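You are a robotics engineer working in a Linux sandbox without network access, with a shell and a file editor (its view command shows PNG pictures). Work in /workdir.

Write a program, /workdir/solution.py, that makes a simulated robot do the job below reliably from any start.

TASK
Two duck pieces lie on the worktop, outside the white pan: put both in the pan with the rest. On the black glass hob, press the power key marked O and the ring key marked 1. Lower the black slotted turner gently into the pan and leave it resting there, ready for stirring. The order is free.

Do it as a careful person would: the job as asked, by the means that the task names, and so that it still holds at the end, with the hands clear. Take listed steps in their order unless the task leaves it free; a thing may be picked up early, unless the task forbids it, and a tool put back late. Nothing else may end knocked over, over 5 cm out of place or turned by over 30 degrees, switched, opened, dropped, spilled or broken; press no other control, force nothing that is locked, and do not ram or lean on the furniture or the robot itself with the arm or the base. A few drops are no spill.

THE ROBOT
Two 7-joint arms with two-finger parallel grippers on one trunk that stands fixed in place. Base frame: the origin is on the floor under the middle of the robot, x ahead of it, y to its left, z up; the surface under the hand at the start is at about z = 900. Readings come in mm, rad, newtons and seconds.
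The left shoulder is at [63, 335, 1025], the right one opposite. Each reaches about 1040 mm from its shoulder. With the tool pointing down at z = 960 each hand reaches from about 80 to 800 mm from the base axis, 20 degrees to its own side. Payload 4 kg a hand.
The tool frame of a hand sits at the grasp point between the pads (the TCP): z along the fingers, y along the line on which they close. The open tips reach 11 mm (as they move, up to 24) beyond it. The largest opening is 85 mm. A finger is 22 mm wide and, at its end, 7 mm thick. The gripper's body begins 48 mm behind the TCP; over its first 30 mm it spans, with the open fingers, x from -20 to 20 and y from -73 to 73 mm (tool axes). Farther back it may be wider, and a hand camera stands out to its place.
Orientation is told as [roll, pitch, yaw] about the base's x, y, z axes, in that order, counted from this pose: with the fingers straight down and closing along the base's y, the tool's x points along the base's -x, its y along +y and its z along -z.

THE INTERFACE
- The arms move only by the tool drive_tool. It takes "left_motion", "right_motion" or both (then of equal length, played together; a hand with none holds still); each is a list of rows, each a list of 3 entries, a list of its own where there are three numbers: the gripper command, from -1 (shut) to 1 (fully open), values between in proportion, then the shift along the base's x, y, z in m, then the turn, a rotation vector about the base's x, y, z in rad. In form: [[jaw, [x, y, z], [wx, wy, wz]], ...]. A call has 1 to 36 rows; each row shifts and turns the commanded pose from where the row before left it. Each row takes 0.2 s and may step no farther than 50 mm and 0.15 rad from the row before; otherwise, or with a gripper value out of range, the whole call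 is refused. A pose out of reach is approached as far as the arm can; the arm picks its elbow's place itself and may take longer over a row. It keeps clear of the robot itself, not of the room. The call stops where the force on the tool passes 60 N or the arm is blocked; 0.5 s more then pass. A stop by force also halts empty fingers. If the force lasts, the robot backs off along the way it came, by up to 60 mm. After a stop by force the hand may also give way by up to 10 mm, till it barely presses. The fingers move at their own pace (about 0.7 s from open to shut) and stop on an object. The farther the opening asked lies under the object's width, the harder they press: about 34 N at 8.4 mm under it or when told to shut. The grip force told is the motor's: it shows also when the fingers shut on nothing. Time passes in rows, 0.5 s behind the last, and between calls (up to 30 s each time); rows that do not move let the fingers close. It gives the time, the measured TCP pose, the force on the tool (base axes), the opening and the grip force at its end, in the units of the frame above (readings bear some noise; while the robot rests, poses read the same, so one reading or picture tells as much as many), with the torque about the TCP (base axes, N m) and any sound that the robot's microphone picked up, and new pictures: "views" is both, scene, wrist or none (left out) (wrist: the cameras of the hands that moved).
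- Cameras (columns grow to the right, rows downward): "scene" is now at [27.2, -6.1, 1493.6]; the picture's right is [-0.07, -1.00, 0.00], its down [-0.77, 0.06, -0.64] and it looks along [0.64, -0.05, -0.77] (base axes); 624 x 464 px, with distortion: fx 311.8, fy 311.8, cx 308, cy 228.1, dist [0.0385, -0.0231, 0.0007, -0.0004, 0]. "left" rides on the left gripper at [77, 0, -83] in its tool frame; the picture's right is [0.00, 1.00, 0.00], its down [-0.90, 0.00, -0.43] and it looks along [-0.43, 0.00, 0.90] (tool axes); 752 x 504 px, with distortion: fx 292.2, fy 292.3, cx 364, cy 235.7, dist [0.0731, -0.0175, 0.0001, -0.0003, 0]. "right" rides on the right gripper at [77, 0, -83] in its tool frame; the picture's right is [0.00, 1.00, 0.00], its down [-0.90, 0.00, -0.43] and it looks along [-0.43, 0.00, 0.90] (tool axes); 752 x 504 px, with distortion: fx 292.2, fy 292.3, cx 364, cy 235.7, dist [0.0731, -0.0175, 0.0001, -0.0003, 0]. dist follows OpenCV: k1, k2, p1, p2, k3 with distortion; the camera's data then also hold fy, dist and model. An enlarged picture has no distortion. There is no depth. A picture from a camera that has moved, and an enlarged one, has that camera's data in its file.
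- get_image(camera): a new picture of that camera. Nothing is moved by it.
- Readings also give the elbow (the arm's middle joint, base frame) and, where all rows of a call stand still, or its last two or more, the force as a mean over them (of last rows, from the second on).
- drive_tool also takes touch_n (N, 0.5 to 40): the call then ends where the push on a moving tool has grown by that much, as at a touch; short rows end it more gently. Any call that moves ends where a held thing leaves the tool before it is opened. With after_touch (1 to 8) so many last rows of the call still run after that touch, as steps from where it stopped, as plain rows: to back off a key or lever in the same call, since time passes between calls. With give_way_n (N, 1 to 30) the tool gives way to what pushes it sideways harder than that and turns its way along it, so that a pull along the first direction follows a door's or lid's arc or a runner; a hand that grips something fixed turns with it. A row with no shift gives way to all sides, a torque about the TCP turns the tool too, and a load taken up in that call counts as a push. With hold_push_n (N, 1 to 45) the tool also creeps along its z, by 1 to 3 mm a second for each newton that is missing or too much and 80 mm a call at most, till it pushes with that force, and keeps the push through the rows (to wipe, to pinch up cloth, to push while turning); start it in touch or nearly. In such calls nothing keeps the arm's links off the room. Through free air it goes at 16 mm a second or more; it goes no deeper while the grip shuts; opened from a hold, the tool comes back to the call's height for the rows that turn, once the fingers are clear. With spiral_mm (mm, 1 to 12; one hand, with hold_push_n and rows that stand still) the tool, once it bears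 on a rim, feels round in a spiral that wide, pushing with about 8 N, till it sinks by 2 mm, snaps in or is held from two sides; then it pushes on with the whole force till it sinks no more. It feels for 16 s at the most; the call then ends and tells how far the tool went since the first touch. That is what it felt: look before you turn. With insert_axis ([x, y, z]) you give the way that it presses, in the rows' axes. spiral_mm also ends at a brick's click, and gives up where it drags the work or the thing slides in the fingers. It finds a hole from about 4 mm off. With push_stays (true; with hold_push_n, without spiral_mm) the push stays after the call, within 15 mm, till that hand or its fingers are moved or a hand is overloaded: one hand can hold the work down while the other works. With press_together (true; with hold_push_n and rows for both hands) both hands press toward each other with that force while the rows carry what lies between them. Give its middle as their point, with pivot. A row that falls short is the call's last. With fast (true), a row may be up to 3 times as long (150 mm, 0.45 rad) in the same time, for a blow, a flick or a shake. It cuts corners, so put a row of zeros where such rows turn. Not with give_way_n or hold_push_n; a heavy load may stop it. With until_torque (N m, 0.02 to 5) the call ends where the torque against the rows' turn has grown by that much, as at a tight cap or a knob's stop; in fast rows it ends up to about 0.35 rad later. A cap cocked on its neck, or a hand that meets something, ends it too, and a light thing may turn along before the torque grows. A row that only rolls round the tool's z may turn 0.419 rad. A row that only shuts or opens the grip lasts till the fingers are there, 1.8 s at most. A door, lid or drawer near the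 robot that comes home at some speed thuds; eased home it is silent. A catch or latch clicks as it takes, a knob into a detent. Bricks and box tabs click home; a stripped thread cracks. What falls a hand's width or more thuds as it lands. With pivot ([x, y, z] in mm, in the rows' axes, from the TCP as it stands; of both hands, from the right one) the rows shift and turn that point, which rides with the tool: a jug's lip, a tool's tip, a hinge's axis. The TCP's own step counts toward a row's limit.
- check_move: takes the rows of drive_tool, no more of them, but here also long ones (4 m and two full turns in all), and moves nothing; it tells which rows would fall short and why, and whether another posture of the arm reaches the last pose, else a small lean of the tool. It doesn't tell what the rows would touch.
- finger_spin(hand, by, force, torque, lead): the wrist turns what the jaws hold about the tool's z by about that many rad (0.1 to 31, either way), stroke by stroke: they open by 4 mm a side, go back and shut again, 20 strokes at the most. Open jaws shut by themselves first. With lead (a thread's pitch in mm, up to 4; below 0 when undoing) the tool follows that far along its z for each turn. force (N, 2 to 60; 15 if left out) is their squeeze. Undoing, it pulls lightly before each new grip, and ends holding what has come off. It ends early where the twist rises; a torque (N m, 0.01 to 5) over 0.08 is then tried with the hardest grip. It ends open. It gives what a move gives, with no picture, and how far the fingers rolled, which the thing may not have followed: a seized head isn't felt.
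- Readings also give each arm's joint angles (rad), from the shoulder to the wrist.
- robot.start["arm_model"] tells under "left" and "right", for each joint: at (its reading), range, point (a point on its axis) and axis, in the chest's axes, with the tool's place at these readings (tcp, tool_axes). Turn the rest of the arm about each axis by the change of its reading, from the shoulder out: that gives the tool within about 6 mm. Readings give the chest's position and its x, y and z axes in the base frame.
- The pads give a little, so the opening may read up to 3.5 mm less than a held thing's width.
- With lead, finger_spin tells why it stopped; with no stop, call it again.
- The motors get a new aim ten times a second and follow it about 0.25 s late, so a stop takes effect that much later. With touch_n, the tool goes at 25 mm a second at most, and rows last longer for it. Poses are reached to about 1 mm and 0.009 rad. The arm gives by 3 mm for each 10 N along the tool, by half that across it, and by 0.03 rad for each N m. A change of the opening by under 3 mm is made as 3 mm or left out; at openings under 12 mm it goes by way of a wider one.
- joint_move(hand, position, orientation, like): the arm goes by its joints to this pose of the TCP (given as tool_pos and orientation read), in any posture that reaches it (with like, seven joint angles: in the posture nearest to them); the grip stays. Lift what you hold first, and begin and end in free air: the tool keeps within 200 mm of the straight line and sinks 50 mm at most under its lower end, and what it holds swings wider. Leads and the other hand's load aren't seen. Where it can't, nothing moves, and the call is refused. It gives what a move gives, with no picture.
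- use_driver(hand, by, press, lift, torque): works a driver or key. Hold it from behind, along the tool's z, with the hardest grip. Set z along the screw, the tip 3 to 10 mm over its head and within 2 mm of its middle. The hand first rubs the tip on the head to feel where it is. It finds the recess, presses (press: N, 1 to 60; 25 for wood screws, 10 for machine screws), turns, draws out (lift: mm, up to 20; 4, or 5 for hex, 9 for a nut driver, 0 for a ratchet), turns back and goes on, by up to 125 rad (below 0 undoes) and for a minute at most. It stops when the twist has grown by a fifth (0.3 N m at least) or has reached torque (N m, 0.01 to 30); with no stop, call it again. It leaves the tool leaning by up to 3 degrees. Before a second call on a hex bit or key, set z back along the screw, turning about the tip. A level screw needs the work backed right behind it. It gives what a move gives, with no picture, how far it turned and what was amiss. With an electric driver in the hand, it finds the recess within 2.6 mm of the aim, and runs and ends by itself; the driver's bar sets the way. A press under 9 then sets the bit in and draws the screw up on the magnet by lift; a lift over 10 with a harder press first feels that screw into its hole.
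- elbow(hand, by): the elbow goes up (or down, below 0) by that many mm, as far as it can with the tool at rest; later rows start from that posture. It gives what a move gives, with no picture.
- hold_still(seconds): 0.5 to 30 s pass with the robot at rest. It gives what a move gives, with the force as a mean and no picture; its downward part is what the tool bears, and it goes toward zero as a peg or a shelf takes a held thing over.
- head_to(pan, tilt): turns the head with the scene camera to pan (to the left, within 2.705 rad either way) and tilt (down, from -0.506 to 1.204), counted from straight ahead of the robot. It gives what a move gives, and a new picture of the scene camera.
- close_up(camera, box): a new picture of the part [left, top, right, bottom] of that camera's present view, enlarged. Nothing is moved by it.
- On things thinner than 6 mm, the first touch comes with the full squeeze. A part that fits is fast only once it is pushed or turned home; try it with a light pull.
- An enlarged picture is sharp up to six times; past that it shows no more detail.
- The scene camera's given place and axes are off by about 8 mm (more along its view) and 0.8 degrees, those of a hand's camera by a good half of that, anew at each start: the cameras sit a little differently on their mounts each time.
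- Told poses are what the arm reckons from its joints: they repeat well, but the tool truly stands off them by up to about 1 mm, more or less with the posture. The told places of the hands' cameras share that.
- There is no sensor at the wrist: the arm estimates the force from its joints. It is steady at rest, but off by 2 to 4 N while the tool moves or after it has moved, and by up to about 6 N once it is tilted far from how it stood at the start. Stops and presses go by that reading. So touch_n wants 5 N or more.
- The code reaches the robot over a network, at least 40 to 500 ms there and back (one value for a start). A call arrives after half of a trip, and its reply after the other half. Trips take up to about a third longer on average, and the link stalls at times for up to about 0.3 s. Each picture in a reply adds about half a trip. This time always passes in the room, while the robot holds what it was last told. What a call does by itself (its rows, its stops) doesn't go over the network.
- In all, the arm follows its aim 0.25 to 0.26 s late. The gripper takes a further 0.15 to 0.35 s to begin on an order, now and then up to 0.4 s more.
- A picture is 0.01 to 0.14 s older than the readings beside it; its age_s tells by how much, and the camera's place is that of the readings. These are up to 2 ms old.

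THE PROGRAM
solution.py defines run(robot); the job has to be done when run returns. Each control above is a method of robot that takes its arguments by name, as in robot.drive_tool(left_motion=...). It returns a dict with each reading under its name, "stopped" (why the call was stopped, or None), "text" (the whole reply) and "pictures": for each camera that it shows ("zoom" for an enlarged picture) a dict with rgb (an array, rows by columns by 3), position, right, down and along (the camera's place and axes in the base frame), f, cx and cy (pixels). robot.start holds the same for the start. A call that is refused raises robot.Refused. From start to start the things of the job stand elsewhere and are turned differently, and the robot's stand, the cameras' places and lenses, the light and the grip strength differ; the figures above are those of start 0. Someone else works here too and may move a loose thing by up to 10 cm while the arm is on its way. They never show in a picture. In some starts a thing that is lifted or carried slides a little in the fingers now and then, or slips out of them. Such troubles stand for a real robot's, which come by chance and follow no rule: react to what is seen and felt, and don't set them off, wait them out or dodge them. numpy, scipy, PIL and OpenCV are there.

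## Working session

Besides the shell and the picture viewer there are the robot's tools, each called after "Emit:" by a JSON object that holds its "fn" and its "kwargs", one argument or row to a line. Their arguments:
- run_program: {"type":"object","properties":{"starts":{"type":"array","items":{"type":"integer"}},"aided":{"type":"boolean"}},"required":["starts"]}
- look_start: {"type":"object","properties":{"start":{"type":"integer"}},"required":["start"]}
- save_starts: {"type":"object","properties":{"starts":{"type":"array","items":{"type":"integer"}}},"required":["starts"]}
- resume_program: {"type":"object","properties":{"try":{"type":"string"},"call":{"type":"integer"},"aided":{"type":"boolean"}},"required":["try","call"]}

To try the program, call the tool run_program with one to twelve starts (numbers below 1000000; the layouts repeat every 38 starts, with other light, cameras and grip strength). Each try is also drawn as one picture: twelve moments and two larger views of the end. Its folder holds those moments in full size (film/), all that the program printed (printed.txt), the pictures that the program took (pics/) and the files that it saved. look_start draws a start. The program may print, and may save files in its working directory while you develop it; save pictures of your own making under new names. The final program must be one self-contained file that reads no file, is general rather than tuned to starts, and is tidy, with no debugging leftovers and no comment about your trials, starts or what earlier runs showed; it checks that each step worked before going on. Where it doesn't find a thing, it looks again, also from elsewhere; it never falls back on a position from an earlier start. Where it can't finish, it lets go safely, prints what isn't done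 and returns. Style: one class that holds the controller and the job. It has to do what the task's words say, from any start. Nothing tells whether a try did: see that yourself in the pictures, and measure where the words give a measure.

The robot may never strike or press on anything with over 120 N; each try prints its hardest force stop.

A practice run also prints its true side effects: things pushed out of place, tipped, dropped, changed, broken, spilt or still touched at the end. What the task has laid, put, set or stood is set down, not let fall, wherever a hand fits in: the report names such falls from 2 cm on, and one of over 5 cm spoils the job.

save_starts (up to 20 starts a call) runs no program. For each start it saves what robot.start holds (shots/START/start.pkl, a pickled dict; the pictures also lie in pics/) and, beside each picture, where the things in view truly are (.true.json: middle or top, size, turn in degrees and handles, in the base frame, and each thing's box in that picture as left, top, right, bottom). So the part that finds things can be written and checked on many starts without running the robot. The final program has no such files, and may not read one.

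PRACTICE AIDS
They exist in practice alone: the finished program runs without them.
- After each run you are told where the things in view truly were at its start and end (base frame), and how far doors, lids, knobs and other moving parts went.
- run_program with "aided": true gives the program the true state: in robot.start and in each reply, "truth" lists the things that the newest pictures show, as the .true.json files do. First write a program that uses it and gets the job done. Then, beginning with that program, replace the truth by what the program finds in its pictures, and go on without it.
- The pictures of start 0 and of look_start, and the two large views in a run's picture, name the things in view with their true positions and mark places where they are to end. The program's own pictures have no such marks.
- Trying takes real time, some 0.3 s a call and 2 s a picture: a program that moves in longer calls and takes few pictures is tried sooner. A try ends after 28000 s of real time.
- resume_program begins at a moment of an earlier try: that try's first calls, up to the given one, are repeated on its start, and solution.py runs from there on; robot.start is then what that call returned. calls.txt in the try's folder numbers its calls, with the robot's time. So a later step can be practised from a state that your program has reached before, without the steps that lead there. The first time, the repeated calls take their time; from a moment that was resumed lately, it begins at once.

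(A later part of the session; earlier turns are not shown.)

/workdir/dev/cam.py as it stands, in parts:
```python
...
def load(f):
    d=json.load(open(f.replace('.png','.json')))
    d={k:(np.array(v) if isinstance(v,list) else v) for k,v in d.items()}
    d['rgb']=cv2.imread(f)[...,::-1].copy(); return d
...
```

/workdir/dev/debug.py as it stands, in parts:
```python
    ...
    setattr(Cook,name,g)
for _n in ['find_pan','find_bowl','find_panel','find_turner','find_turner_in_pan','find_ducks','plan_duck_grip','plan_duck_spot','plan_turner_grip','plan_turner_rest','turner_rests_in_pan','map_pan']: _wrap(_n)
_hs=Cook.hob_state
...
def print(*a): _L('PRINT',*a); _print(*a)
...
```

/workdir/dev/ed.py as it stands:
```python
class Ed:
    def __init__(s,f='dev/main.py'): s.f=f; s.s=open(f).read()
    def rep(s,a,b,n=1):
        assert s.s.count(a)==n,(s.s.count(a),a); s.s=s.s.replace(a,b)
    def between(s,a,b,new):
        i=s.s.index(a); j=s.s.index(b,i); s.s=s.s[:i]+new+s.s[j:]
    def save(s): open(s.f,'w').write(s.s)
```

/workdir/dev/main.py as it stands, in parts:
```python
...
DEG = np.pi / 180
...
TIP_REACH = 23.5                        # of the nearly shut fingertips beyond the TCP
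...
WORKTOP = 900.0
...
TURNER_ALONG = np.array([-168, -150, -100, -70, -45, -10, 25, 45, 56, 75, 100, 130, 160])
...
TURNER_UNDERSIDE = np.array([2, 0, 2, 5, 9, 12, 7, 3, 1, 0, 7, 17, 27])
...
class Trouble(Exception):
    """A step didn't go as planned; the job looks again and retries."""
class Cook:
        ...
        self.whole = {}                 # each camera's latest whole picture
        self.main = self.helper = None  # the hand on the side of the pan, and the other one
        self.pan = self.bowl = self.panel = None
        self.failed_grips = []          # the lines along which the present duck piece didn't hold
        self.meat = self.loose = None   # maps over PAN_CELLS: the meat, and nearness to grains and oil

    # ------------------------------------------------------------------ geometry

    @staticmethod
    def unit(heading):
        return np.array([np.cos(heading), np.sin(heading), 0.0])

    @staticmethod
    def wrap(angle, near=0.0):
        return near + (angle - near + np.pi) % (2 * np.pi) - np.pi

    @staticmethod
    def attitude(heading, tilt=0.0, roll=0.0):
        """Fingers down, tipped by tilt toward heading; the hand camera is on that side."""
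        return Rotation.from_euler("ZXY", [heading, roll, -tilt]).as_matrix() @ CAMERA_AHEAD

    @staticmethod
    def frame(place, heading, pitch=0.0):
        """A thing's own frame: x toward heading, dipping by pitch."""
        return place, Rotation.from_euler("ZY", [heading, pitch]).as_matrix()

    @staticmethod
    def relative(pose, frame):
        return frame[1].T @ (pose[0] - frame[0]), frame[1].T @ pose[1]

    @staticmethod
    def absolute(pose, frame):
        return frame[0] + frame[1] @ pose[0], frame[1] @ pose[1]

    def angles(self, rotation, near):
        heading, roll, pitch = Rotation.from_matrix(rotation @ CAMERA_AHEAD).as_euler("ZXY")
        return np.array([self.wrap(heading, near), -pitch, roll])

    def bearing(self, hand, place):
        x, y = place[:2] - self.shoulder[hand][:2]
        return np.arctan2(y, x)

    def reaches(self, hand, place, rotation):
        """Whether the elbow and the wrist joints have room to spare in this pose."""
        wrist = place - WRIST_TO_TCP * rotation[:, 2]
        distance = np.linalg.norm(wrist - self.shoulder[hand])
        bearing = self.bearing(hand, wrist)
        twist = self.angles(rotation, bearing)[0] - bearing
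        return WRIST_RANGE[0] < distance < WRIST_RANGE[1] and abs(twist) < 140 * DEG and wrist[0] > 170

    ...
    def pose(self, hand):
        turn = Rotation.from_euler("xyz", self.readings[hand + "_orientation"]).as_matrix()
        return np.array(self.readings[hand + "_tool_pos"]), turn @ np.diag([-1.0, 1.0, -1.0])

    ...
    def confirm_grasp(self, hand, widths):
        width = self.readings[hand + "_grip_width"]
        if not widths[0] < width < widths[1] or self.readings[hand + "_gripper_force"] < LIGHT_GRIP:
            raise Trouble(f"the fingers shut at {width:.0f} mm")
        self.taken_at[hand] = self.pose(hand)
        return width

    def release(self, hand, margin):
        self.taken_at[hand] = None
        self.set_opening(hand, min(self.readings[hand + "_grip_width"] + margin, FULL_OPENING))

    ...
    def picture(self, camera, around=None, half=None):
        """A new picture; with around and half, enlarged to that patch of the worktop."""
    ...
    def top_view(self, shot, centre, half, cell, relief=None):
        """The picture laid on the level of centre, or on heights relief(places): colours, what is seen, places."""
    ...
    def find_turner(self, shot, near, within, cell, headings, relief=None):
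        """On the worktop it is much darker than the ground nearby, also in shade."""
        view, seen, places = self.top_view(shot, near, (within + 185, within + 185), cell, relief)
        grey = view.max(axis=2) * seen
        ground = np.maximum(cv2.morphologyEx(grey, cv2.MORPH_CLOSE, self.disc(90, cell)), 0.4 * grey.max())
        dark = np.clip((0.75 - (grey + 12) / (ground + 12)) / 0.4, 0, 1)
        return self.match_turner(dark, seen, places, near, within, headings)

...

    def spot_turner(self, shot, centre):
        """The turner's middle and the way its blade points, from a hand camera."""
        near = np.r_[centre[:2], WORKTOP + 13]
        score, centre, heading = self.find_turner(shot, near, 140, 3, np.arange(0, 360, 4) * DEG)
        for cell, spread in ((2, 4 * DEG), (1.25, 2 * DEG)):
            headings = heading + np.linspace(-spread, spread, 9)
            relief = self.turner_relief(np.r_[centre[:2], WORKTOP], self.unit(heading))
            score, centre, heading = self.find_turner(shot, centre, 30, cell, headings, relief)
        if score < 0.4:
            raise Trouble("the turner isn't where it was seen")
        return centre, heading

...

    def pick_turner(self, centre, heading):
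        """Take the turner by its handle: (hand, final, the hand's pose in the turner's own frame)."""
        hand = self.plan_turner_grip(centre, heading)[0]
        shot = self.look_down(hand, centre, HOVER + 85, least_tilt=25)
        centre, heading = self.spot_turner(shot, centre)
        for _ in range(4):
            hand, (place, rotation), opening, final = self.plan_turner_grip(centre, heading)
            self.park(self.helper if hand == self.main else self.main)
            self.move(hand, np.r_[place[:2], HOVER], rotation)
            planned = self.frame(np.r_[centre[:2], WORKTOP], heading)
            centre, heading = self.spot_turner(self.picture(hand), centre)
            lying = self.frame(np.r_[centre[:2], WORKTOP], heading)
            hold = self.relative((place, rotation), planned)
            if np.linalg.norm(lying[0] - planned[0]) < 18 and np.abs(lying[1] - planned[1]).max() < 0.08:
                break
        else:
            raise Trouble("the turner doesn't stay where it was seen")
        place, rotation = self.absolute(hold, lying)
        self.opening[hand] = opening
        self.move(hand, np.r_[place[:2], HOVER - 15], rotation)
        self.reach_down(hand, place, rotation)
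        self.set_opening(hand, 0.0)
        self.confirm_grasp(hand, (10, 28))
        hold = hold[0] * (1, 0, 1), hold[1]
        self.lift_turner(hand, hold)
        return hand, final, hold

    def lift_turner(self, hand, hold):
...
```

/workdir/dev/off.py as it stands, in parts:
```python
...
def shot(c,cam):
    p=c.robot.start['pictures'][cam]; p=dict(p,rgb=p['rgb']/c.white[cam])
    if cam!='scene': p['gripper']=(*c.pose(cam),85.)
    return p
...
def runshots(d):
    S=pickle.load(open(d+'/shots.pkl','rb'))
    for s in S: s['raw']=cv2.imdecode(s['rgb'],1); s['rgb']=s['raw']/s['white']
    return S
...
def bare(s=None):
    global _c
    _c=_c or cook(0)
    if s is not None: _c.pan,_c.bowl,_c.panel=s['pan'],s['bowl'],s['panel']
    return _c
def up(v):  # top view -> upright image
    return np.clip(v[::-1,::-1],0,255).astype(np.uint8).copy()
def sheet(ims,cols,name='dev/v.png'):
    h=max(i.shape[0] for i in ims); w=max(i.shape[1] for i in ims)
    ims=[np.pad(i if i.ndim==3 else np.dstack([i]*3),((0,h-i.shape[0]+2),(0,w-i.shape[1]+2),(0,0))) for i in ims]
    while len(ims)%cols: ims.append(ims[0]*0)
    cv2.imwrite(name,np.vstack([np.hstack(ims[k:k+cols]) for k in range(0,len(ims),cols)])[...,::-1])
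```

```bash
cd /workdir && cp dev/main.py solution.py && cat dev/ed.py && python3 - <<'E'
import re
s=open('dev/main.py').read()
old=s[s.index('    def spot_turner('):s.index('    def pick_turner(')]
new='''    @staticmethod
    def turner_relief(centre, ahead):
        """The heights of the turner's edges, with its middle and its length's direction as given."""
        def relief(places):
            along = (places - centre)[..., :2] @ ahead[:2] / (ahead[:2] @ ahead[:2])
            return centre[2] + along * ahead[2] + 4 + np.interp(along, TURNER_ALONG, TURNER_UNDERSIDE)
        return relief

    def spot_turner(self, shot, centre):
        """The turner's middle and the way its blade points, from a hand camera."""
        near = np.r_[centre[:2], WORKTOP + 13]
        score, centre, heading = self.find_turner(shot, near, 140, 3, np.arange(0, 360, 4) * DEG)
        for cell, spread in ((2, 4 * DEG), (1.25, 2 * DEG)):
            headings = heading + np.linspace(-spread, spread, 9)
            relief = self.turner_relief(np.r_[centre[:2], WORKTOP], self.unit(heading))
            score, centre, heading = self.find_turner(shot, centre, 30, cell, headings, relief)
        if score < 0.4:
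            raise Trouble("the turner isn't where it was seen")
        return centre, heading

    def turner_shift(self, shot, hold):
        """How far ahead of its place in the hold the turner is seen, and the score of that sighting."""
        place, rotation = shot["gripper"][:2]
        axes = rotation @ hold[1].T
        centre, ahead = place - axes @ hold[0], axes[:, 0]
        headings = np.arctan2(ahead[1], ahead[0]) + np.arange(-3, 3.1, 1.5) * DEG
        shift = 0.0
        for within in (115, 30):
            near = centre + shift * ahead
            score, seen_at, _ = self.find_turner(shot, near, within, 1.5, headings, self.turner_relief(near, ahead))
            shift = (seen_at - centre)[:2] @ ahead[:2] / (ahead[:2] @ ahead[:2])
        return shift, score

'''
open('dev/main.py','w').write(s.replace(old,new))
E
cat > dev/t21.py <<'E'
from off import *
import time
def holdfor(tilt,along,back=0):
    c=bare(); R=c.attitude(back*DEG,tilt*DEG); p=np.array([along,0,0.])-16*R[:,2]; p[2]=1+np.abs(R[2])@(11,0,TIP_REACH)
    return p,R
for d in sorted(glob.glob('runs/01[78]_start*')):
    try: S=runshots(d)
    except Exception: continue
    for i,s in enumerate(S):
        if s['caller'].startswith('look_over_pan') and s['gripper'][3] and S[i-1]['caller'].endswith('pick_turner'):
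            c=bare(s); pre=S[i-1]
            tilt=round(np.degrees(c.angles(pre['gripper'][1],0)[1])/5)*5
            t=[t for t in s['truth'] if t['name']=='slotted turner'][0]
            place,R=s['gripper'][:2]
            h=holdfor(tilt,-45); axes=R@h[1].T; true=(np.array(t['centre'])-(place-axes@h[0]))@axes
            t0=time.time()
            out=[]
            for e in (0,-60,40):
                sh,sc=c.turner_shift(s,holdfor(tilt,-45+e)); out.append('%4.0f %.2f'%(sh-e-true[0],sc))
            print(d[5:],tilt,'pitch %.0f'%np.degrees(np.arcsin(-axes[2,0])),true.round(),' | '.join(out),'%.1fs'%((time.time()-t0)/3))
E
python3 dev/t21.py
```

```text
class Ed:
    def __init__(s,f='dev/main.py'): s.f=f; s.s=open(f).read()
    def rep(s,a,b,n=1):
        assert s.s.count(a)==n,(s.s.count(a),a); s.s=s.s.replace(a,b)
    def between(s,a,b,new):
        i=s.s.index(a); j=s.s.index(b,i); s.s=s.s[:i]+new+s.s[j:]
    def save(s): open(s.f,'w').write(s.s)
017_start39 35 pitch -0 [ 5.  0. 15.]   -6 0.34 |   -7 0.33 |   -6 0.33 0.4s
017_start40 35 pitch 0 [ 6.  0. 15.]  -10 0.33 |  -11 0.33 |  -11 0.34 0.4s
017_start42 35 pitch -1 [ 5.  1. 15.]   -5 0.36 |   -6 0.36 |   -5 0.36 0.4s
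017_start43 35 pitch -0 [ 8. -1. 15.]  -10 0.34 |  -12 0.33 |  -11 0.34 0.4s
017_start46 35 pitch 0 [-9. -1. 16.]   -3 0.33 |   -6 0.31 |   -6 0.32 0.4s
017_start49 35 pitch -0 [ 5. -1. 14.]   -6 0.29 |  -10 0.29 |   -6 0.29 0.4s
017_start51 35 pitch -0 [-1. -0. 16.]   -4 0.33 |   -4 0.33 |   -5 0.33 0.4s
017_start54 45 pitch 10 [ 4. -0. 15.]  -10 0.39 |  -15 0.39 |  -10 0.39 0.4s
017_start59 35 pitch 0 [ 5. -0. 15.]   -8 0.35 |   -8 0.35 |   -7 0.35 0.4s
017_start63 40 pitch 5 [ 7. -1. 16.]  -21 0.31 |  -18 0.31 |  -21 0.30 0.4s
018_start38 35 pitch -0 [ 7.  1. 17.]   -8 0.34 |  -10 0.34 |   -8 0.35 0.4s
018_start41 40 pitch 5 [-0.  2. 15.]   -3 0.34 |   -3 0.34 |   -3 0.34 0.4s
018_start44 35 pitch -0 [-2.  1. 16.]   -3 0.33 |   -6 0.34 |   -4 0.33 0.4s
018_start47 35 pitch -0 [-2.  1. 15.]   -6 0.33 |   -4 0.33 |   -6 0.33 0.4s
018_start48 35 pitch -0 [ 5. -2. 16.]  -10 0.33 |   -8 0.31 |   -8 0.33 0.4s
018_start52 35 pitch -0 [-3. -2. 14.]   -5 0.31 |   -5 0.31 |   -6 0.31 0.4s
018_start53 40 pitch 5 [ 8.  1. 15.]  -12 0.38 |  -10 0.38 |  -11 0.37 0.4s
018_start55 45 pitch 10 [-2.  1. 16.]   -9 0.38 |   -8 0.37 |   -9 0.38 0.4s
018_start56 35 pitch -0 [-0.  0. 17.]   -1 0.35 |   -1 0.35 |   -3 0.35 0.4s
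018_start58 35 pitch -0 [-1.  1. 15.]   -0 0.33 |   -1 0.32 |   -1 0.33 0.4s
018_start60 35 pitch 0 [-1. -0. 16.]  -25 0.29 |  -24 0.28 |   -7 0.28 0.4s
018_start61 35 pitch -0 [ 6. -0. 15.]  -12 0.32 |  -12 0.32 |  -11 0.32 0.4s
```

```bash
cd /workdir && cat > dev/t22.py <<'E'
from off import *
c=bare()
S=pickle.load(open('runs/024_start64/out.pkl','rb'))
def holdfor(tilt,along,back=0):
    c=bare(); R=c.attitude(back*DEG,tilt*DEG); p=np.array([along,0,0.])-16*R[:,2]; p[2]=1+np.abs(R[2])@(11,0,TIP_REACH)
    return p,R
for s in S:
    print(c.turner_shift(s,holdfor(35,-45)))
try: print(c.spot_turner(S[0],np.array([529,240,913.])))
except Trouble as t: print(t)
print(c.find_turner(S[0],np.array([529,240,913.]),140,3,np.arange(0,360,4)*DEG))
view,seen,_=c.top_view(S[0],np.array([500,240,913.]),(250,150),1)
view[~seen]=(0,0,255)
sheet([np.clip(S[0]['rgb'],0,255).astype(np.uint8),up(view)],2)
E
python3 dev/t22.py
```

```text
(np.float64(-77.03596701801176), 0.39087745547294617)
(np.float64(-79.88223418980145), 0.3660559356212616)
the turner isn't where it was seen
(0.41999897360801697, array([460., 249., 913.]), np.float64(6.213372137099813))
```

View /workdir/dev/v.png

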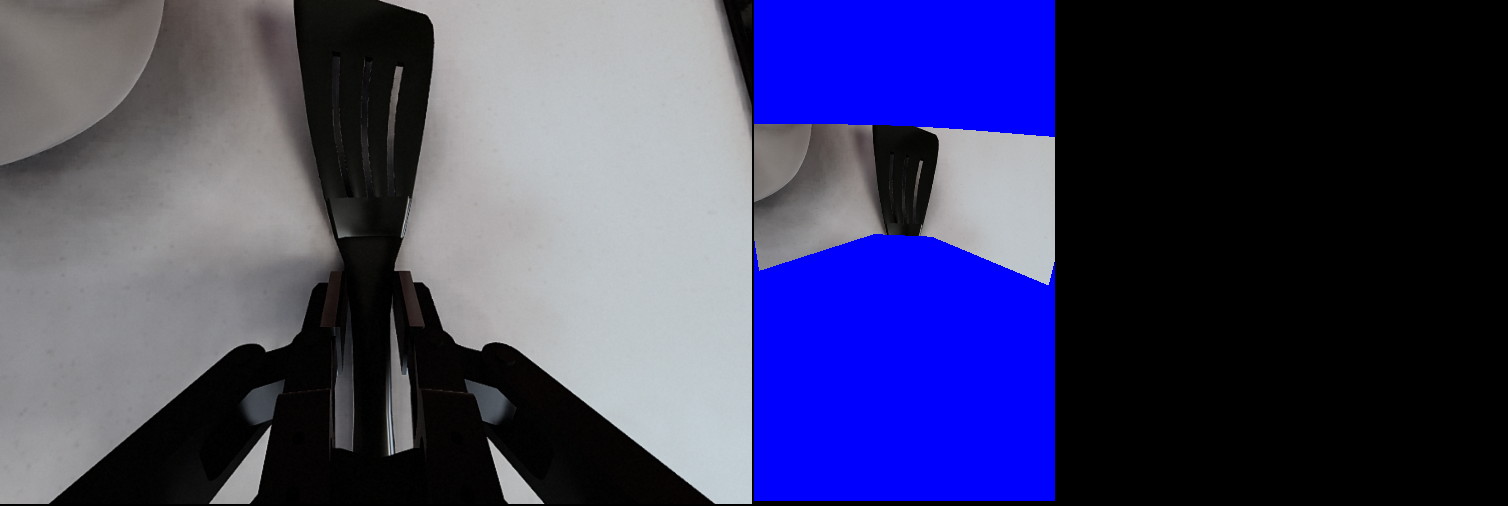

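```bash
cd /workdir && python3 - <<'E'
import sys; sys.path.insert(0,'dev')
from ed import Ed
e=Ed()
e.between('    def turner_shift(','    def pick_turner(','''    def turner_shift(self, hand, hold):
        """How far ahead of its place in this hold the gripped turner is seen."""
        shot = self.picture(hand)
        place, rotation = self.pose(hand)
        axes = rotation @ hold[1].T
        centre, ahead = place - axes @ hold[0], axes[:, 0]
        headings = np.arctan2(ahead[1], ahead[0]) + np.arange(-3, 3.1, 1.5) * DEG
        seen_at = centre
        for within in (115, 30):
            relief = self.turner_relief(seen_at, ahead)
            seen_at = self.find_turner(shot, seen_at, within, 1.5, headings, relief)[1]
        return (seen_at - centre) @ ahead

''')
e.between('    @staticmethod\n    def turner_relief(','    def spot_turner(','''    @staticmethod
    def turner_relief(centre, ahead):
        """The heights of the turner's edges where it lies on the worktop, as a function of places."""
        return lambda places: WORKTOP + 4 + np.interp((places - centre) @ ahead, TURNER_ALONG, TURNER_UNDERSIDE)

''')
e.rep('''            relief = self.turner_relief(np.r_[centre[:2], WORKTOP], self.unit(heading))
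''','''            relief = self.turner_relief(centre, self.unit(heading))
''')
e.between('    def turner_shift(','    def pick_turner(','''    def turner_shift(self, hand, centre, heading):
        """How far along its length the gripped turner lies from where it was seen before."""
        shot, ahead, found = self.picture(hand), self.unit(heading), centre
        headings = heading + np.arange(-3, 3.1, 1.5) * DEG
        for within in (115, 30):
            found = self.find_turner(shot, found, within, 1.5, headings, self.turner_relief(found, ahead))[1]
        return (found - centre) @ ahead

''')
e.rep('''        self.confirm_grasp(hand, (10, 28))
''','''        self.confirm_grasp(hand, (10, 28))
        if final and abs(self.turner_shift(hand, centre, heading)) > 25:
            self.release(hand, 18)
            raise Trouble("the fingers hold it in the wrong place")
''')
e.save()
d=Ed('dev/debug.py'); d.rep("'turner_rests_in_pan','map_pan'","'turner_rests_in_pan','turner_shift','map_pan'"); d.save()
E
diff dev/main_v5.py dev/main.py; cat > dev/t22.py <<'E'
from off import *
c=bare()
S=pickle.load(open('runs/024_start64/out.pkl','rb'))
c.picture=lambda h:S[0]
for x in (529,500,453,420,380): print(x, 453-x, c.turner_shift('right',np.array([x,242,913.]),-2.5*DEG))
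E
python3 dev/t22.py; cat dev/main.py dev/debug.py > solution.py
```

```text
789a790,794
>     @staticmethod
>     def turner_relief(centre, ahead):
>         """The heights of the turner's edges where it lies on the worktop, as a function of places."""
>         return lambda places: WORKTOP + 4 + np.interp((places - centre) @ ahead, TURNER_ALONG, TURNER_UNDERSIDE)
> 
794,797d798
< 
<         def relief(places):
<             return WORKTOP + 4 + np.interp((places - centre) @ self.unit(heading), TURNER_ALONG, TURNER_UNDERSIDE)
< 
799a801
>             relief = self.turner_relief(centre, self.unit(heading))
804a807,814
>     def turner_shift(self, hand, centre, heading):
>         """How far along its length the gripped turner lies from where it was seen before."""
>         shot, ahead, found = self.picture(hand), self.unit(heading), centre
>         headings = heading + np.arange(-3, 3.1, 1.5) * DEG
>         for within in (115, 30):
>             found = self.find_turner(shot, found, within, 1.5, headings, self.turner_relief(found, ahead))[1]
>         return (found - centre) @ ahead
> 
827a838,840
>         if final and abs(self.turner_shift(hand, centre, heading)) > 25:
>             self.release(hand, 18)
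>             raise Trouble("the fingers hold it in the wrong place")
529 -76 -79.7514790209977
500 -47 -52.777177038287554
453 0 -7.820007067103954
420 33 23.650011912724565
380 73 64.1114648867898
```

Emit:
{"fn": "run_program", "kwargs": {
  "starts": [64,105,77,80,83,86,89,92],
  "aided": true
}}

```text
start 64: the program ran to its end; ended at 238 s after 114 calls; force stops 0; side effects: none; picture: runs/025_start64/film.png
truly, at the start (base frame, mm): duck piece middle [387.0, 4.0, 914.0], turned 104.0 degrees; shallow casserole pan middle [786.0, -108.0, 934.0], turned -90.0 degrees; duck piece middle [283.0, 28.0, 912.0], turned 111.0 degrees; hob power key middle [524.0, 10.0, 905.0], slid to -0.0 (shut 0.0, open 2.0); left zone key middle [524.0, -140.0, 905.0], slid to -0.0 (shut 0.0, open 2.0); slotted turner middle [529.0, 240.0, 916.0], turned -2.0 degrees; right zone key middle [524.0, -250.0, 905.0], slid to -0.0 (shut 0.0, open 2.0); middle zone key middle [524.0, -195.0, 905.0], slid to -0.0 (shut 0.0, open 2.0); plus key middle [524.0, -75.0, 905.0], slid to -0.0 (shut 0.0, open 2.0); minus key middle [524.0, -35.0, 905.0], slid to -0.0 (shut 0.0, open 2.0); spoon rest middle [643.0, -325.0, 915.0], turned -89.0 degrees; duck piece middle [680.0, -133.0, 921.0], turned -90.0 degrees; duck piece middle [695.0, -188.0, 921.0], turned -90.0 degrees; duck piece middle [705.0, -151.0, 923.0], turned -90.0 degrees; duck piece middle [719.0, -205.0, 924.0], turned -90.0 degrees; duck piece middle [701.0, -104.0, 919.0], turned -90.0 degrees
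truly, at the end (base frame, mm): duck piece middle [776.0, -150.0, 925.0], turned 35.0 degrees; shallow casserole pan middle [786.0, -108.0, 934.0], turned -90.0 degrees; duck piece middle [768.0, -125.0, 924.0], turned 89.0 degrees; hob power key middle [524.0, 10.0, 905.0], slid to -0.0 (shut 0.0, open 2.0); left zone key middle [524.0, -140.0, 905.0], slid to -0.0 (shut 0.0, open 2.0); slotted turner middle [738.0, -124.0, 955.0], turned 17.0 degrees; measuring jug middle [600.0, 715.0, 972.0], turned -102.0 degrees; steel mixing bowl middle [615.0, 400.0, 950.0], turned -90.0 degrees; whisk middle [650.0, 570.0, 927.0], turned 178.0 degrees; wire skimmer middle [677.0, -562.0, 916.0], turned -114.0 degrees; spoon rest middle [643.0, -325.0, 915.0], turned -89.0 degrees; kettle switch middle [739.0, 730.0, 938.0], turned to 0.0 degrees (shut 0.0, open 14.0); trivet middle [600.0, -850.0, 909.0], turned -90.0 degrees; right zone key middle [524.0, -250.0, 905.0], slid to -0.0 (shut 0.0, open 2.0); kettle lid middle [841.0, 689.0, 1115.0], turned to -0.0 degrees (shut 0.0, open 82.0); kettle middle [820.0, 671.0, 1014.0], turned -140.0 degrees
truly, parts that move: hob power key slides from 0 (shut) to 2 (open) mm: -0 at the start, -0 to 1.4 on the way, -0 at the end; left zone key slides from 0 (shut) to 2 (open) mm: -0 at the start, -0 to 1.4 on the way, -0 at the end; right zone key slides from 0 (shut) to 2 (open) mm: -0 at the start, -0 to -0 on the way, -0 at the end; middle zone key slides from 0 (shut) to 2 (open) mm: -0 at the start, -0 to -0 on the way, -0 at the end; plus key slides from 0 (shut) to 2 (open) mm: -0 at the start, -0 to -0 on the way, -0 at the end; minus key slides from 0 (shut) to 2 (open) mm: -0 at the start, -0 to -0 on the way, -0 at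 the end; kettle switch turns from 0 (shut) to 14 (open) degrees: 0 at the start, 0 to 0 on the way, 0 at the end; kettle lid turns from 0 (shut) to 82 (open) degrees: -0 at the start, -0 to -0 on the way, -0 at the end
All done.

start 105: the program ran to its end; ended at 253 s after 119 calls; force stops 0; side effects: none; picture: runs/025_start105/film.png
truly, at the start (base frame, mm): duck piece middle [283.0, 111.0, 914.0], turned 101.0 degrees; shallow casserole pan middle [785.0, -158.0, 934.0], turned -90.0 degrees; duck piece middle [286.0, -57.0, 912.0], turned -156.0 degrees; hob power key middle [524.0, -40.0, 905.0], slid to -0.0 (shut 0.0, open 2.0); left zone key middle [524.0, -190.0, 905.0], slid to -0.0 (shut 0.0, open 2.0); slotted turner middle [687.0, 186.0, 916.0], turned 5.0 degrees; plus key middle [524.0, -125.0, 905.0], slid to -0.0 (shut 0.0, open 2.0); middle zone key middle [524.0, -245.0, 905.0], slid to -0.0 (shut 0.0, open 2.0); minus key middle [524.0, -85.0, 905.0], slid to -0.0 (shut 0.0, open 2.0); right zone key middle [524.0, -300.0, 905.0], slid to -0.0 (shut 0.0, open 2.0); duck piece middle [680.0, -184.0, 921.0], turned -90.0 degrees; duck piece middle [684.0, -94.0, 924.0], turned -90.0 degrees; duck piece middle [695.0, -238.0, 921.0], turned -90.0 degrees; duck piece middle [701.0, -155.0, 919.0], turned -90.0 degrees; duck piece middle [705.0, -201.0, 923.0], turned -90.0 degrees; duck piece middle [706.0, -91.0, 920.0], turned -90.0 degrees
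truly, at the end (base frame, mm): duck piece middle [748.0, -203.0, 932.0], turned 7.0 degrees; shallow casserole pan middle [785.0, -158.0, 934.0], turned -90.0 degrees; duck piece middle [772.0, -170.0, 924.0], turned 90.0 degrees; hob power key middle [524.0, -40.0, 905.0], slid to -0.0 (shut 0.0, open 2.0); left zone key middle [524.0, -190.0, 905.0], slid to -0.0 (shut 0.0, open 2.0); slotted turner middle [740.0, -171.0, 961.0], turned 14.0 degrees; measuring jug middle [600.0, 665.0, 972.0], turned -102.0 degrees; wire skimmer middle [676.0, -612.0, 916.0], turned -114.0 degrees; whisk middle [650.0, 520.0, 927.0], turned 178.0 degrees; steel mixing bowl middle [615.0, 350.0, 950.0], turned -90.0 degrees; spoon rest middle [643.0, -375.0, 915.0], turned -89.0 degrees; right zone key middle [524.0, -300.0, 905.0], slid to -0.0 (shut 0.0, open 2.0); kettle switch middle [739.0, 680.0, 938.0], turned to 0.0 degrees (shut 0.0, open 14.0); kettle lid middle [842.0, 639.0, 1115.0], turned to -0.0 degrees (shut 0.0, open 82.0); middle zone key middle [524.0, -245.0, 905.0], slid to -0.0 (shut 0.0, open 2.0); kettle middle [820.0, 621.0, 1014.0], turned -140.0 degrees
truly, parts that move: hob power key slides from 0 (shut) to 2 (open) mm: -0 at the start, -0 to 1.2 on the way, -0 at the end; left zone key slides from 0 (shut) to 2 (open) mm: -0 at the start, -0 to 1.4 on the way, -0 at the end; plus key slides from 0 (shut) to 2 (open) mm: -0 at the start, -0 to -0 on the way, -0 at the end; middle zone key slides from 0 (shut) to 2 (open) mm: -0 at the start, -0 to -0 on the way, -0 at the end; minus key slides from 0 (shut) to 2 (open) mm: -0 at the start, -0 to -0 on the way, -0 at the end; right zone key slides from 0 (shut) to 2 (open) mm: -0 at the start, -0 to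 -0 on the way, -0 at the end; kettle switch turns from 0 (shut) to 14 (open) degrees: 0 at the start, 0 to 0 on the way, 0 at the end; kettle lid turns from 0 (shut) to 82 (open) degrees: -0 at the start, -0 to -0 on the way, -0 at the end
All done.

start 77: the program ran to its end; ended at 210 s after 110 calls; force stops 0; side effects: none; picture: runs/025_start77/film.png
truly, at the start (base frame, mm): duck piece middle [359.0, 72.0, 914.0], turned -92.0 degrees; shallow casserole pan middle [835.0, -158.0, 934.0], turned -90.0 degrees; duck piece middle [417.0, 100.0, 912.0], turned -91.0 degrees; hob power key middle [574.0, -40.0, 905.0], slid to -0.0 (shut 0.0, open 2.0); left zone key middle [574.0, -190.0, 905.0], slid to -0.0 (shut 0.0, open 2.0); slotted turner middle [691.0, 109.0, 916.0], turned -6.0 degrees; middle zone key middle [574.0, -245.0, 905.0], slid to -0.0 (shut 0.0, open 2.0); right zone key middle [574.0, -300.0, 905.0], slid to -0.0 (shut 0.0, open 2.0); plus key middle [574.0, -125.0, 905.0], slid to -0.0 (shut 0.0, open 2.0); spoon rest middle [693.0, -375.0, 915.0], turned -89.0 degrees; duck piece middle [755.0, -201.0, 923.0], turned -90.0 degrees; duck piece middle [751.0, -155.0, 919.0], turned -90.0 degrees; duck piece middle [734.0, -94.0, 924.0], turned -90.0 degrees; duck piece middle [769.0, -255.0, 924.0], turned -90.0 degrees
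truly, at the end (base frame, mm): duck piece middle [862.0, -188.0, 926.0], turned -151.0 degrees; shallow casserole pan middle [835.0, -158.0, 934.0], turned -90.0 degrees; duck piece middle [813.0, -183.0, 914.0], turned -42.0 degrees; hob power key middle [574.0, -40.0, 905.0], slid to -0.0 (shut 0.0, open 2.0); left zone key middle [574.0, -190.0, 905.0], slid to -0.0 (shut 0.0, open 2.0); slotted turner middle [787.0, -171.0, 955.0], turned 13.0 degrees; measuring jug middle [650.0, 665.0, 972.0], turned -102.0 degrees; steel mixing bowl middle [665.0, 350.0, 950.0], turned -90.0 degrees; wire skimmer middle [726.0, -612.0, 916.0], turned -114.0 degrees; whisk middle [700.0, 520.0, 927.0], turned 178.0 degrees; right zone key middle [574.0, -300.0, 905.0], slid to -0.0 (shut 0.0, open 2.0); spoon rest middle [693.0, -375.0, 915.0], turned -89.0 degrees; kettle switch middle [789.0, 680.0, 938.0], turned to 0.0 degrees (shut 0.0, open 14.0); middle zone key middle [574.0, -245.0, 905.0], slid to -0.0 (shut 0.0, open 2.0); top pan drawer unit pan drawer middle [589.0, -400.0, 776.0], slid to 0.0 (shut 0.0, open 635.0)
truly, parts that move: hob power key slides from 0 (shut) to 2 (open) mm: -0 at the start, -0 to 1.4 on the way, -0 at the end; left zone key slides from 0 (shut) to 2 (open) mm: -0 at the start, -0 to 1.4 on the way, -0 at the end; middle zone key slides from 0 (shut) to 2 (open) mm: -0 at the start, -0 to -0 on the way, -0 at the end; right zone key slides from 0 (shut) to 2 (open) mm: -0 at the start, -0 to -0 on the way, -0 at the end; plus key slides from 0 (shut) to 2 (open) mm: -0 at the start, -0 to -0 on the way, -0 at the end; kettle switch turns from 0 (shut) to 14 (open) degrees: 0 at the start, 0 to 0 on the way, 0 at the end; top pan drawer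 unit pan drawer slides from 0 (shut) to 635 (open) mm: 0 at the start, 0 to 0 on the way, 0 at the end; top drawer unit drawer slides from 0 (shut) to 635 (open) mm: 0 at the start, 0 to 0 on the way, 0 at the end
All done.

start 80: the program ran to its end; ended at 314 s after 153 calls; force stops 0; side effects: none; picture: runs/025_start80/film.png
truly, at the start (base frame, mm): duck piece middle [274.0, 45.0, 914.0], turned -11.0 degrees; shallow casserole pan middle [785.0, -158.0, 934.0], turned -90.0 degrees; duck piece middle [373.0, -157.0, 912.0], turned 119.0 degrees; hob power key middle [524.0, -40.0, 905.0], slid to -0.0 (shut 0.0, open 2.0); left zone key middle [524.0, -190.0, 905.0], slid to -0.0 (shut 0.0, open 2.0); slotted turner middle [660.0, 140.0, 916.0], turned -178.0 degrees; minus key middle [524.0, -85.0, 905.0], slid to -0.0 (shut 0.0, open 2.0); plus key middle [524.0, -125.0, 905.0], slid to -0.0 (shut 0.0, open 2.0); middle zone key middle [524.0, -245.0, 905.0], slid to -0.0 (shut 0.0, open 2.0); right zone key middle [524.0, -300.0, 905.0], slid to -0.0 (shut 0.0, open 2.0); duck piece middle [684.0, -94.0, 924.0], turned -90.0 degrees; duck piece middle [714.0, -55.0, 924.0], turned -90.0 degrees; steel mixing bowl middle [615.0, 350.0, 950.0], turned -90.0 degrees; duck piece middle [706.0, -91.0, 920.0], turned -90.0 degrees; duck piece middle [721.0, -82.0, 920.0], turned -90.0 degrees
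truly, at the end (base frame, mm): duck piece middle [772.0, -179.0, 926.0], turned -136.0 degrees; shallow casserole pan middle [785.0, -158.0, 934.0], turned -90.0 degrees; duck piece middle [805.0, -188.0, 923.0], turned 152.0 degrees; hob power key middle [524.0, -40.0, 905.0], slid to -0.0 (shut 0.0, open 2.0); left zone key middle [524.0, -190.0, 905.0], slid to -0.0 (shut 0.0, open 2.0); slotted turner middle [741.0, -167.0, 954.0], turned 14.0 degrees; measuring jug middle [600.0, 665.0, 972.0], turned -102.0 degrees; wire skimmer middle [676.0, -612.0, 916.0], turned -114.0 degrees; whisk middle [650.0, 520.0, 927.0], turned 178.0 degrees; steel mixing bowl middle [615.0, 350.0, 950.0], turned -90.0 degrees; spoon rest middle [643.0, -375.0, 915.0], turned -89.0 degrees; right zone key middle [524.0, -300.0, 905.0], slid to -0.0 (shut 0.0, open 2.0); kettle switch middle [739.0, 680.0, 938.0], turned to 0.0 degrees (shut 0.0, open 14.0); kettle lid middle [842.0, 639.0, 1115.0], turned to -0.0 degrees (shut 0.0, open 82.0); middle zone key middle [524.0, -245.0, 905.0], slid to -0.0 (shut 0.0, open 2.0); kettle middle [820.0, 621.0, 1014.0], turned -140.0 degrees
truly, parts that move: hob power key slides from 0 (shut) to 2 (open) mm: -0 at the start, -0 to 1.4 on the way, -0 at the end; left zone key slides from 0 (shut) to 2 (open) mm: -0 at the start, -0 to 1.4 on the way, -0 at the end; minus key slides from 0 (shut) to 2 (open) mm: -0 at the start, -0 to -0 on the way, -0 at the end; plus key slides from 0 (shut) to 2 (open) mm: -0 at the start, -0 to -0 on the way, -0 at the end; middle zone key slides from 0 (shut) to 2 (open) mm: -0 at the start, -0 to -0 on the way, -0 at the end; right zone key slides from 0 (shut) to 2 (open) mm: -0 at the start, -0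 to -0 on the way, -0 at the end; kettle switch turns from 0 (shut) to 14 (open) degrees: 0 at the start, 0 to 0 on the way, 0 at the end; kettle lid turns from 0 (shut) to 82 (open) degrees: -0 at the start, -0 to -0 on the way, -0 at the end
Duck piece: it slipped out of the fingers
All done.

start 83: the program ran to its end; ended at 296 s after 156 calls; force stops 0; side effects: none; picture: runs/025_start83/film.png
truly, at the start (base frame, mm): duck piece middle [251.0, -73.0, 914.0], turned -82.0 degrees; shallow casserole pan middle [785.0, -208.0, 934.0], turned -90.0 degrees; duck piece middle [339.0, -312.0, 912.0], turned -140.0 degrees; hob power key middle [524.0, -90.0, 905.0], slid to -0.0 (shut 0.0, open 2.0); left zone key middle [524.0, -240.0, 905.0], slid to -0.0 (shut 0.0, open 2.0); slotted turner middle [592.0, 131.0, 916.0], turned -173.0 degrees; right zone key middle [524.0, -350.0, 905.0], slid to -0.0 (shut 0.0, open 2.0); middle zone key middle [524.0, -295.0, 905.0], slid to -0.0 (shut 0.0, open 2.0); plus key middle [524.0, -175.0, 905.0], slid to -0.0 (shut 0.0, open 2.0); spoon rest middle [643.0, -425.0, 915.0], turned -89.0 degrees; minus key middle [524.0, -135.0, 905.0], slid to -0.0 (shut 0.0, open 2.0); duck piece middle [695.0, -288.0, 921.0], turned -90.0 degrees; duck piece middle [680.0, -234.0, 921.0], turned -90.0 degrees; duck piece middle [719.0, -305.0, 924.0], turned -90.0 degrees; duck piece middle [705.0, -251.0, 923.0], turned -90.0 degrees; duck piece middle [720.0, -267.0, 920.0], turned -90.0 degrees
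truly, at the end (base frame, mm): duck piece middle [802.0, -238.0, 925.0], turned -102.0 degrees; shallow casserole pan middle [785.0, -208.0, 934.0], turned -90.0 degrees; duck piece middle [760.0, -230.0, 922.0], turned -113.0 degrees; hob power key middle [524.0, -90.0, 905.0], slid to -0.0 (shut 0.0, open 2.0); left zone key middle [524.0, -240.0, 905.0], slid to -0.0 (shut 0.0, open 2.0); slotted turner middle [737.0, -211.0, 954.0], turned 10.0 degrees; measuring jug middle [600.0, 615.0, 972.0], turned -102.0 degrees; right zone key middle [524.0, -350.0, 905.0], slid to -0.0 (shut 0.0, open 2.0); wire skimmer middle [676.0, -662.0, 916.0], turned -114.0 degrees; whisk middle [650.0, 470.0, 927.0], turned 178.0 degrees; spoon rest middle [643.0, -425.0, 915.0], turned -89.0 degrees; kettle switch middle [739.0, 630.0, 938.0], turned to 0.0 degrees (shut 0.0, open 14.0); steel mixing bowl middle [615.0, 300.0, 950.0], turned -90.0 degrees; middle zone key middle [524.0, -295.0, 905.0], slid to -0.0 (shut 0.0, open 2.0); kettle lid middle [842.0, 589.0, 1115.0], turned to -0.0 degrees (shut 0.0, open 82.0); top pan drawer unit pan drawer middle [539.0, -450.0, 776.0], slid to 0.0 (shut 0.0, open 635.0)
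truly, parts that move: hob power key slides from 0 (shut) to 2 (open) mm: -0 at the start, -0 to 1.4 on the way, -0 at the end; left zone key slides from 0 (shut) to 2 (open) mm: -0 at the start, -0 to 1.4 on the way, -0 at the end; right zone key slides from 0 (shut) to 2 (open) mm: -0 at the start, -0 to -0 on the way, -0 at the end; middle zone key slides from 0 (shut) to 2 (open) mm: -0 at the start, -0 to -0 on the way, -0 at the end; plus key slides from 0 (shut) to 2 (open) mm: -0 at the start, -0 to -0 on the way, -0 at the end; minus key slides from 0 (shut) to 2 (open) mm: -0 at the start, -0 to -0 on the way, -0 at the end; kettle switch turns from 0 (shut) to 14 (open) degrees: 0 at the start, 0 to 0 on the way, 0 at the end; kettle lid turns from 0 (shut) to 82 (open) degrees: -0 at the start, -0 to -0 on the way, -0 at the end
Duck piece: it slipped out of the fingers
All done.

start 86: the program ran to its end; ended at 354 s after 170 calls; force stops 0; side effects: none; picture: runs/025_start86/film.png
truly, at the start (base frame, mm): duck piece middle [472.0, 304.0, 914.0], turned -122.0 degrees; shallow casserole pan middle [836.0, -108.0, 934.0], turned -90.0 degrees; duck piece middle [391.0, -273.0, 912.0], turned 118.0 degrees; hob power key middle [574.0, 10.0, 905.0], slid to -0.0 (shut 0.0, open 2.0); left zone key middle [574.0, -140.0, 905.0], slid to -0.0 (shut 0.0, open 2.0); slotted turner middle [804.0, 157.0, 916.0], turned -175.0 degrees; middle zone key middle [574.0, -195.0, 905.0], slid to -0.0 (shut 0.0, open 2.0); right zone key middle [574.0, -250.0, 905.0], slid to -0.0 (shut 0.0, open 2.0); plus key middle [574.0, -75.0, 905.0], slid to -0.0 (shut 0.0, open 2.0); minus key middle [574.0, -35.0, 905.0], slid to -0.0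 (shut 0.0, open 2.0); duck piece middle [730.0, -133.0, 921.0], turned -90.0 degrees; duck piece middle [745.0, -188.0, 921.0], turned -90.0 degrees; spoon rest middle [693.0, -325.0, 915.0], turned -89.0 degrees; duck piece middle [751.0, -104.0, 919.0], turned -90.0 degrees; duck piece middle [734.0, -43.0, 924.0], turned -90.0 degrees; duck piece middle [755.0, -151.0, 923.0], turned -90.0 degrees
truly, at the end (base frame, mm): duck piece middle [814.0, -137.0, 924.0], turned -143.0 degrees; shallow casserole pan middle [836.0, -108.0, 934.0], turned -90.0 degrees; duck piece middle [849.0, -141.0, 924.0], turned 84.0 degrees; hob power key middle [574.0, 10.0, 905.0], slid to -0.0 (shut 0.0, open 2.0); left zone key middle [574.0, -140.0, 905.0], slid to -0.0 (shut 0.0, open 2.0); slotted turner middle [788.0, -125.0, 955.0], turned 16.0 degrees; measuring jug middle [650.0, 715.0, 972.0], turned -102.0 degrees; steel mixing bowl middle [665.0, 400.0, 950.0], turned -90.0 degrees; whisk middle [700.0, 570.0, 927.0], turned 178.0 degrees; wire skimmer middle [727.0, -562.0, 916.0], turned -114.0 degrees; right zone key middle [574.0, -250.0, 905.0], slid to -0.0 (shut 0.0, open 2.0); spoon rest middle [693.0, -325.0, 915.0], turned -89.0 degrees; trivet middle [650.0, -850.0, 909.0], turned -90.0 degrees; kettle switch middle [789.0, 730.0, 938.0], turned to 0.0 degrees (shut 0.0, open 14.0)
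truly, parts that move: hob power key slides from 0 (shut) to 2 (open) mm: -0 at the start, -0 to 1 on the way, -0 at the end; left zone key slides from 0 (shut) to 2 (open) mm: -0 at the start, -0 to 1.4 on the way, -0 at the end; middle zone key slides from 0 (shut) to 2 (open) mm: -0 at the start, -0 to -0 on the way, -0 at the end; right zone key slides from 0 (shut) to 2 (open) mm: -0 at the start, -0 to -0 on the way, -0 at the end; plus key slides from 0 (shut) to 2 (open) mm: -0 at the start, -0 to -0 on the way, -0 at the end; minus key slides from 0 (shut) to 2 (open) mm: -0 at the start, -0 to -0 on the way, -0 at the end; kettle switch turns from 0 (shut) to 14 (open) degrees: 0 at the start, 0 to 0 on the way, 0 at the end; top drawer unit drawer slides from 0 (shut) to 635 (open) mm: 0 at the start, 0 to 0 on the way, 0 at the end
Duck piece: it slipped out of the fingers
Turner: it slipped out of the fingers
All done.

start 89: the program ran to its end; ended at 284 s after 149 calls; force stops 0; side effects: none; picture: runs/025_start89/film.png
truly, at the start (base frame, mm): duck piece middle [247.0, -74.0, 914.0], turned 132.0 degrees; shallow casserole pan middle [785.0, -158.0, 934.0], turned -90.0 degrees; duck piece middle [328.0, -219.0, 912.0], turned -78.0 degrees; hob power key middle [524.0, -40.0, 905.0], slid to -0.0 (shut 0.0, open 2.0); left zone key middle [524.0, -190.0, 905.0], slid to -0.0 (shut 0.0, open 2.0); slotted turner middle [568.0, 148.0, 916.0], turned 18.0 degrees; right zone key middle [524.0, -300.0, 905.0], slid to -0.0 (shut 0.0, open 2.0); middle zone key middle [524.0, -245.0, 905.0], slid to -0.0 (shut 0.0, open 2.0); minus key middle [524.0, -85.0, 905.0], slid to -0.0 (shut 0.0, open 2.0); plus key middle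 [524.0, -125.0, 905.0], slid to -0.0 (shut 0.0, open 2.0); spoon rest middle [643.0, -375.0, 915.0], turned -89.0 degrees; duck piece middle [684.0, -94.0, 924.0], turned -90.0 degrees; duck piece middle [680.0, -184.0, 921.0], turned -90.0 degrees; duck piece middle [695.0, -238.0, 921.0], turned -90.0 degrees; duck piece middle [706.0, -91.0, 920.0], turned -90.0 degrees; duck piece middle [705.0, -201.0, 923.0], turned -90.0 degrees
truly, at the end (base frame, mm): duck piece middle [771.0, -192.0, 925.0], turned 26.0 degrees; shallow casserole pan middle [785.0, -158.0, 934.0], turned -90.0 degrees; duck piece middle [328.0, -219.0, 912.0], turned -78.0 degrees; hob power key middle [524.0, -40.0, 905.0], slid to -0.0 (shut 0.0, open 2.0); left zone key middle [524.0, -190.0, 905.0], slid to -0.0 (shut 0.0, open 2.0); slotted turner middle [742.0, -168.0, 954.0], turned 12.0 degrees; measuring jug middle [600.0, 665.0, 972.0], turned -102.0 degrees; wire skimmer middle [676.0, -612.0, 916.0], turned -114.0 degrees; whisk middle [650.0, 520.0, 927.0], turned 178.0 degrees; steel mixing bowl middle [615.0, 350.0, 950.0], turned -90.0 degrees; spoon rest middle [643.0, -375.0, 915.0], turned -89.0 degrees; right zone key middle [524.0, -300.0, 905.0], slid to -0.0 (shut 0.0, open 2.0); kettle switch middle [739.0, 680.0, 938.0], turned to 0.0 degrees (shut 0.0, open 14.0); kettle lid middle [842.0, 639.0, 1115.0], turned to -0.0 degrees (shut 0.0, open 82.0); middle zone key middle [524.0, -245.0, 905.0], slid to -0.0 (shut 0.0, open 2.0); kettle middle [820.0, 621.0, 1014.0], turned -140.0 degrees
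truly, parts that move: hob power key slides from 0 (shut) to 2 (open) mm: -0 at the start, -0 to 1.4 on the way, -0 at the end; left zone key slides from 0 (shut) to 2 (open) mm: -0 at the start, -0 to 1 on the way, -0 at the end; right zone key slides from 0 (shut) to 2 (open) mm: -0 at the start, -0 to -0 on the way, -0 at the end; middle zone key slides from 0 (shut) to 2 (open) mm: -0 at the start, -0 to -0 on the way, -0 at the end; minus key slides from 0 (shut) to 2 (open) mm: -0 at the start, -0 to -0 on the way, -0 at the end; plus key slides from 0 (shut) to 2 (open) mm: -0 at the start, -0 to -0 on the way, -0 at the end; kettle switch turns from 0 (shut) to 14 (open) degrees: 0 at the start, 0 to 0 on the way, 0 at the end; kettle lid turns from 0 (shut) to 82 (open) degrees: -0 at the start, -0 to -0 on the way, -0 at the end
Turner: it slipped out of the fingers
Not done: the duck pieces put in the pan

start 92: the program ran to its end; ended at 293 s after 154 calls; force stops 0; side effects: none; picture: runs/025_start92/film.png
truly, at the start (base frame, mm): duck piece middle [368.0, -16.0, 914.0], turned 47.0 degrees; shallow casserole pan middle [785.0, -208.0, 934.0], turned -90.0 degrees; duck piece middle [448.0, -199.0, 912.0], turned 25.0 degrees; hob power key middle [524.0, -90.0, 905.0], slid to -0.0 (shut 0.0, open 2.0); left zone key middle [524.0, -240.0, 905.0], slid to -0.0 (shut 0.0, open 2.0); slotted turner middle [658.0, 117.0, 916.0], turned -2.0 degrees; middle zone key middle [524.0, -295.0, 905.0], slid to -0.0 (shut 0.0, open 2.0); right zone key middle [524.0, -350.0, 905.0], slid to -0.0 (shut 0.0, open 2.0); plus key middle [524.0, -175.0, 905.0], slid to -0.0 (shut 0.0, open 2.0); minus key middle [524.0, -135.0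, 905.0], slid to -0.0 (shut 0.0, open 2.0); duck piece middle [680.0, -234.0, 921.0], turned -90.0 degrees; spoon rest middle [643.0, -425.0, 915.0], turned -89.0 degrees; duck piece middle [695.0, -288.0, 921.0], turned -90.0 degrees; duck piece middle [705.0, -251.0, 923.0], turned -90.0 degrees; duck piece middle [701.0, -205.0, 919.0], turned -90.0 degrees; duck piece middle [684.0, -144.0, 924.0], turned -90.0 degrees
truly, at the end (base frame, mm): duck piece middle [766.0, -240.0, 924.0], turned 50.0 degrees; shallow casserole pan middle [785.0, -208.0, 934.0], turned -90.0 degrees; duck piece middle [805.0, -239.0, 915.0], turned 157.0 degrees; hob power key middle [524.0, -90.0, 905.0], slid to -0.0 (shut 0.0, open 2.0); left zone key middle [524.0, -240.0, 905.0], slid to -0.0 (shut 0.0, open 2.0); slotted turner middle [731.0, -215.0, 955.0], turned 10.0 degrees; measuring jug middle [600.0, 615.0, 972.0], turned -102.0 degrees; right zone key middle [524.0, -350.0, 905.0], slid to -0.0 (shut 0.0, open 2.0); wire skimmer middle [676.0, -662.0, 916.0], turned -114.0 degrees; whisk middle [650.0, 470.0, 927.0], turned 178.0 degrees; spoon rest middle [643.0, -425.0, 915.0], turned -89.0 degrees; kettle switch middle [739.0, 630.0, 938.0], turned to 0.0 degrees (shut 0.0, open 14.0); steel mixing bowl middle [615.0, 300.0, 950.0], turned -90.0 degrees; middle zone key middle [524.0, -295.0, 905.0], slid to -0.0 (shut 0.0, open 2.0); kettle lid middle [842.0, 589.0, 1115.0], turned to -0.0 degrees (shut 0.0, open 82.0); top pan drawer unit pan drawer middle [539.0, -450.0, 776.0], slid to 0.0 (shut 0.0, open 635.0)
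truly, parts that move: hob power key slides from 0 (shut) to 2 (open) mm: -0 at the start, -0 to 1.4 on the way, -0 at the end; left zone key slides from 0 (shut) to 2 (open) mm: -0 at the start, -0 to 1.4 on the way, -0 at the end; middle zone key slides from 0 (shut) to 2 (open) mm: -0 at the start, -0 to -0 on the way, -0 at the end; right zone key slides from 0 (shut) to 2 (open) mm: -0 at the start, -0 to -0 on the way, -0 at the end; plus key slides from 0 (shut) to 2 (open) mm: -0 at the start, -0 to -0 on the way, -0 at the end; minus key slides from 0 (shut) to 2 (open) mm: -0 at the start, -0 to -0 on the way, -0 at the end; kettle switch turns from 0 (shut) to 14 (open) degrees: 0 at the start, 0 to 0 on the way, 0 at the end; kettle lid turns from 0 (shut) to 82 (open) degrees: -0 at the start, -0 to -0 on the way, -0 at the end
Duck piece: it slipped out of the fingers
Duck piece: it slipped out of the fingers
All done.
```

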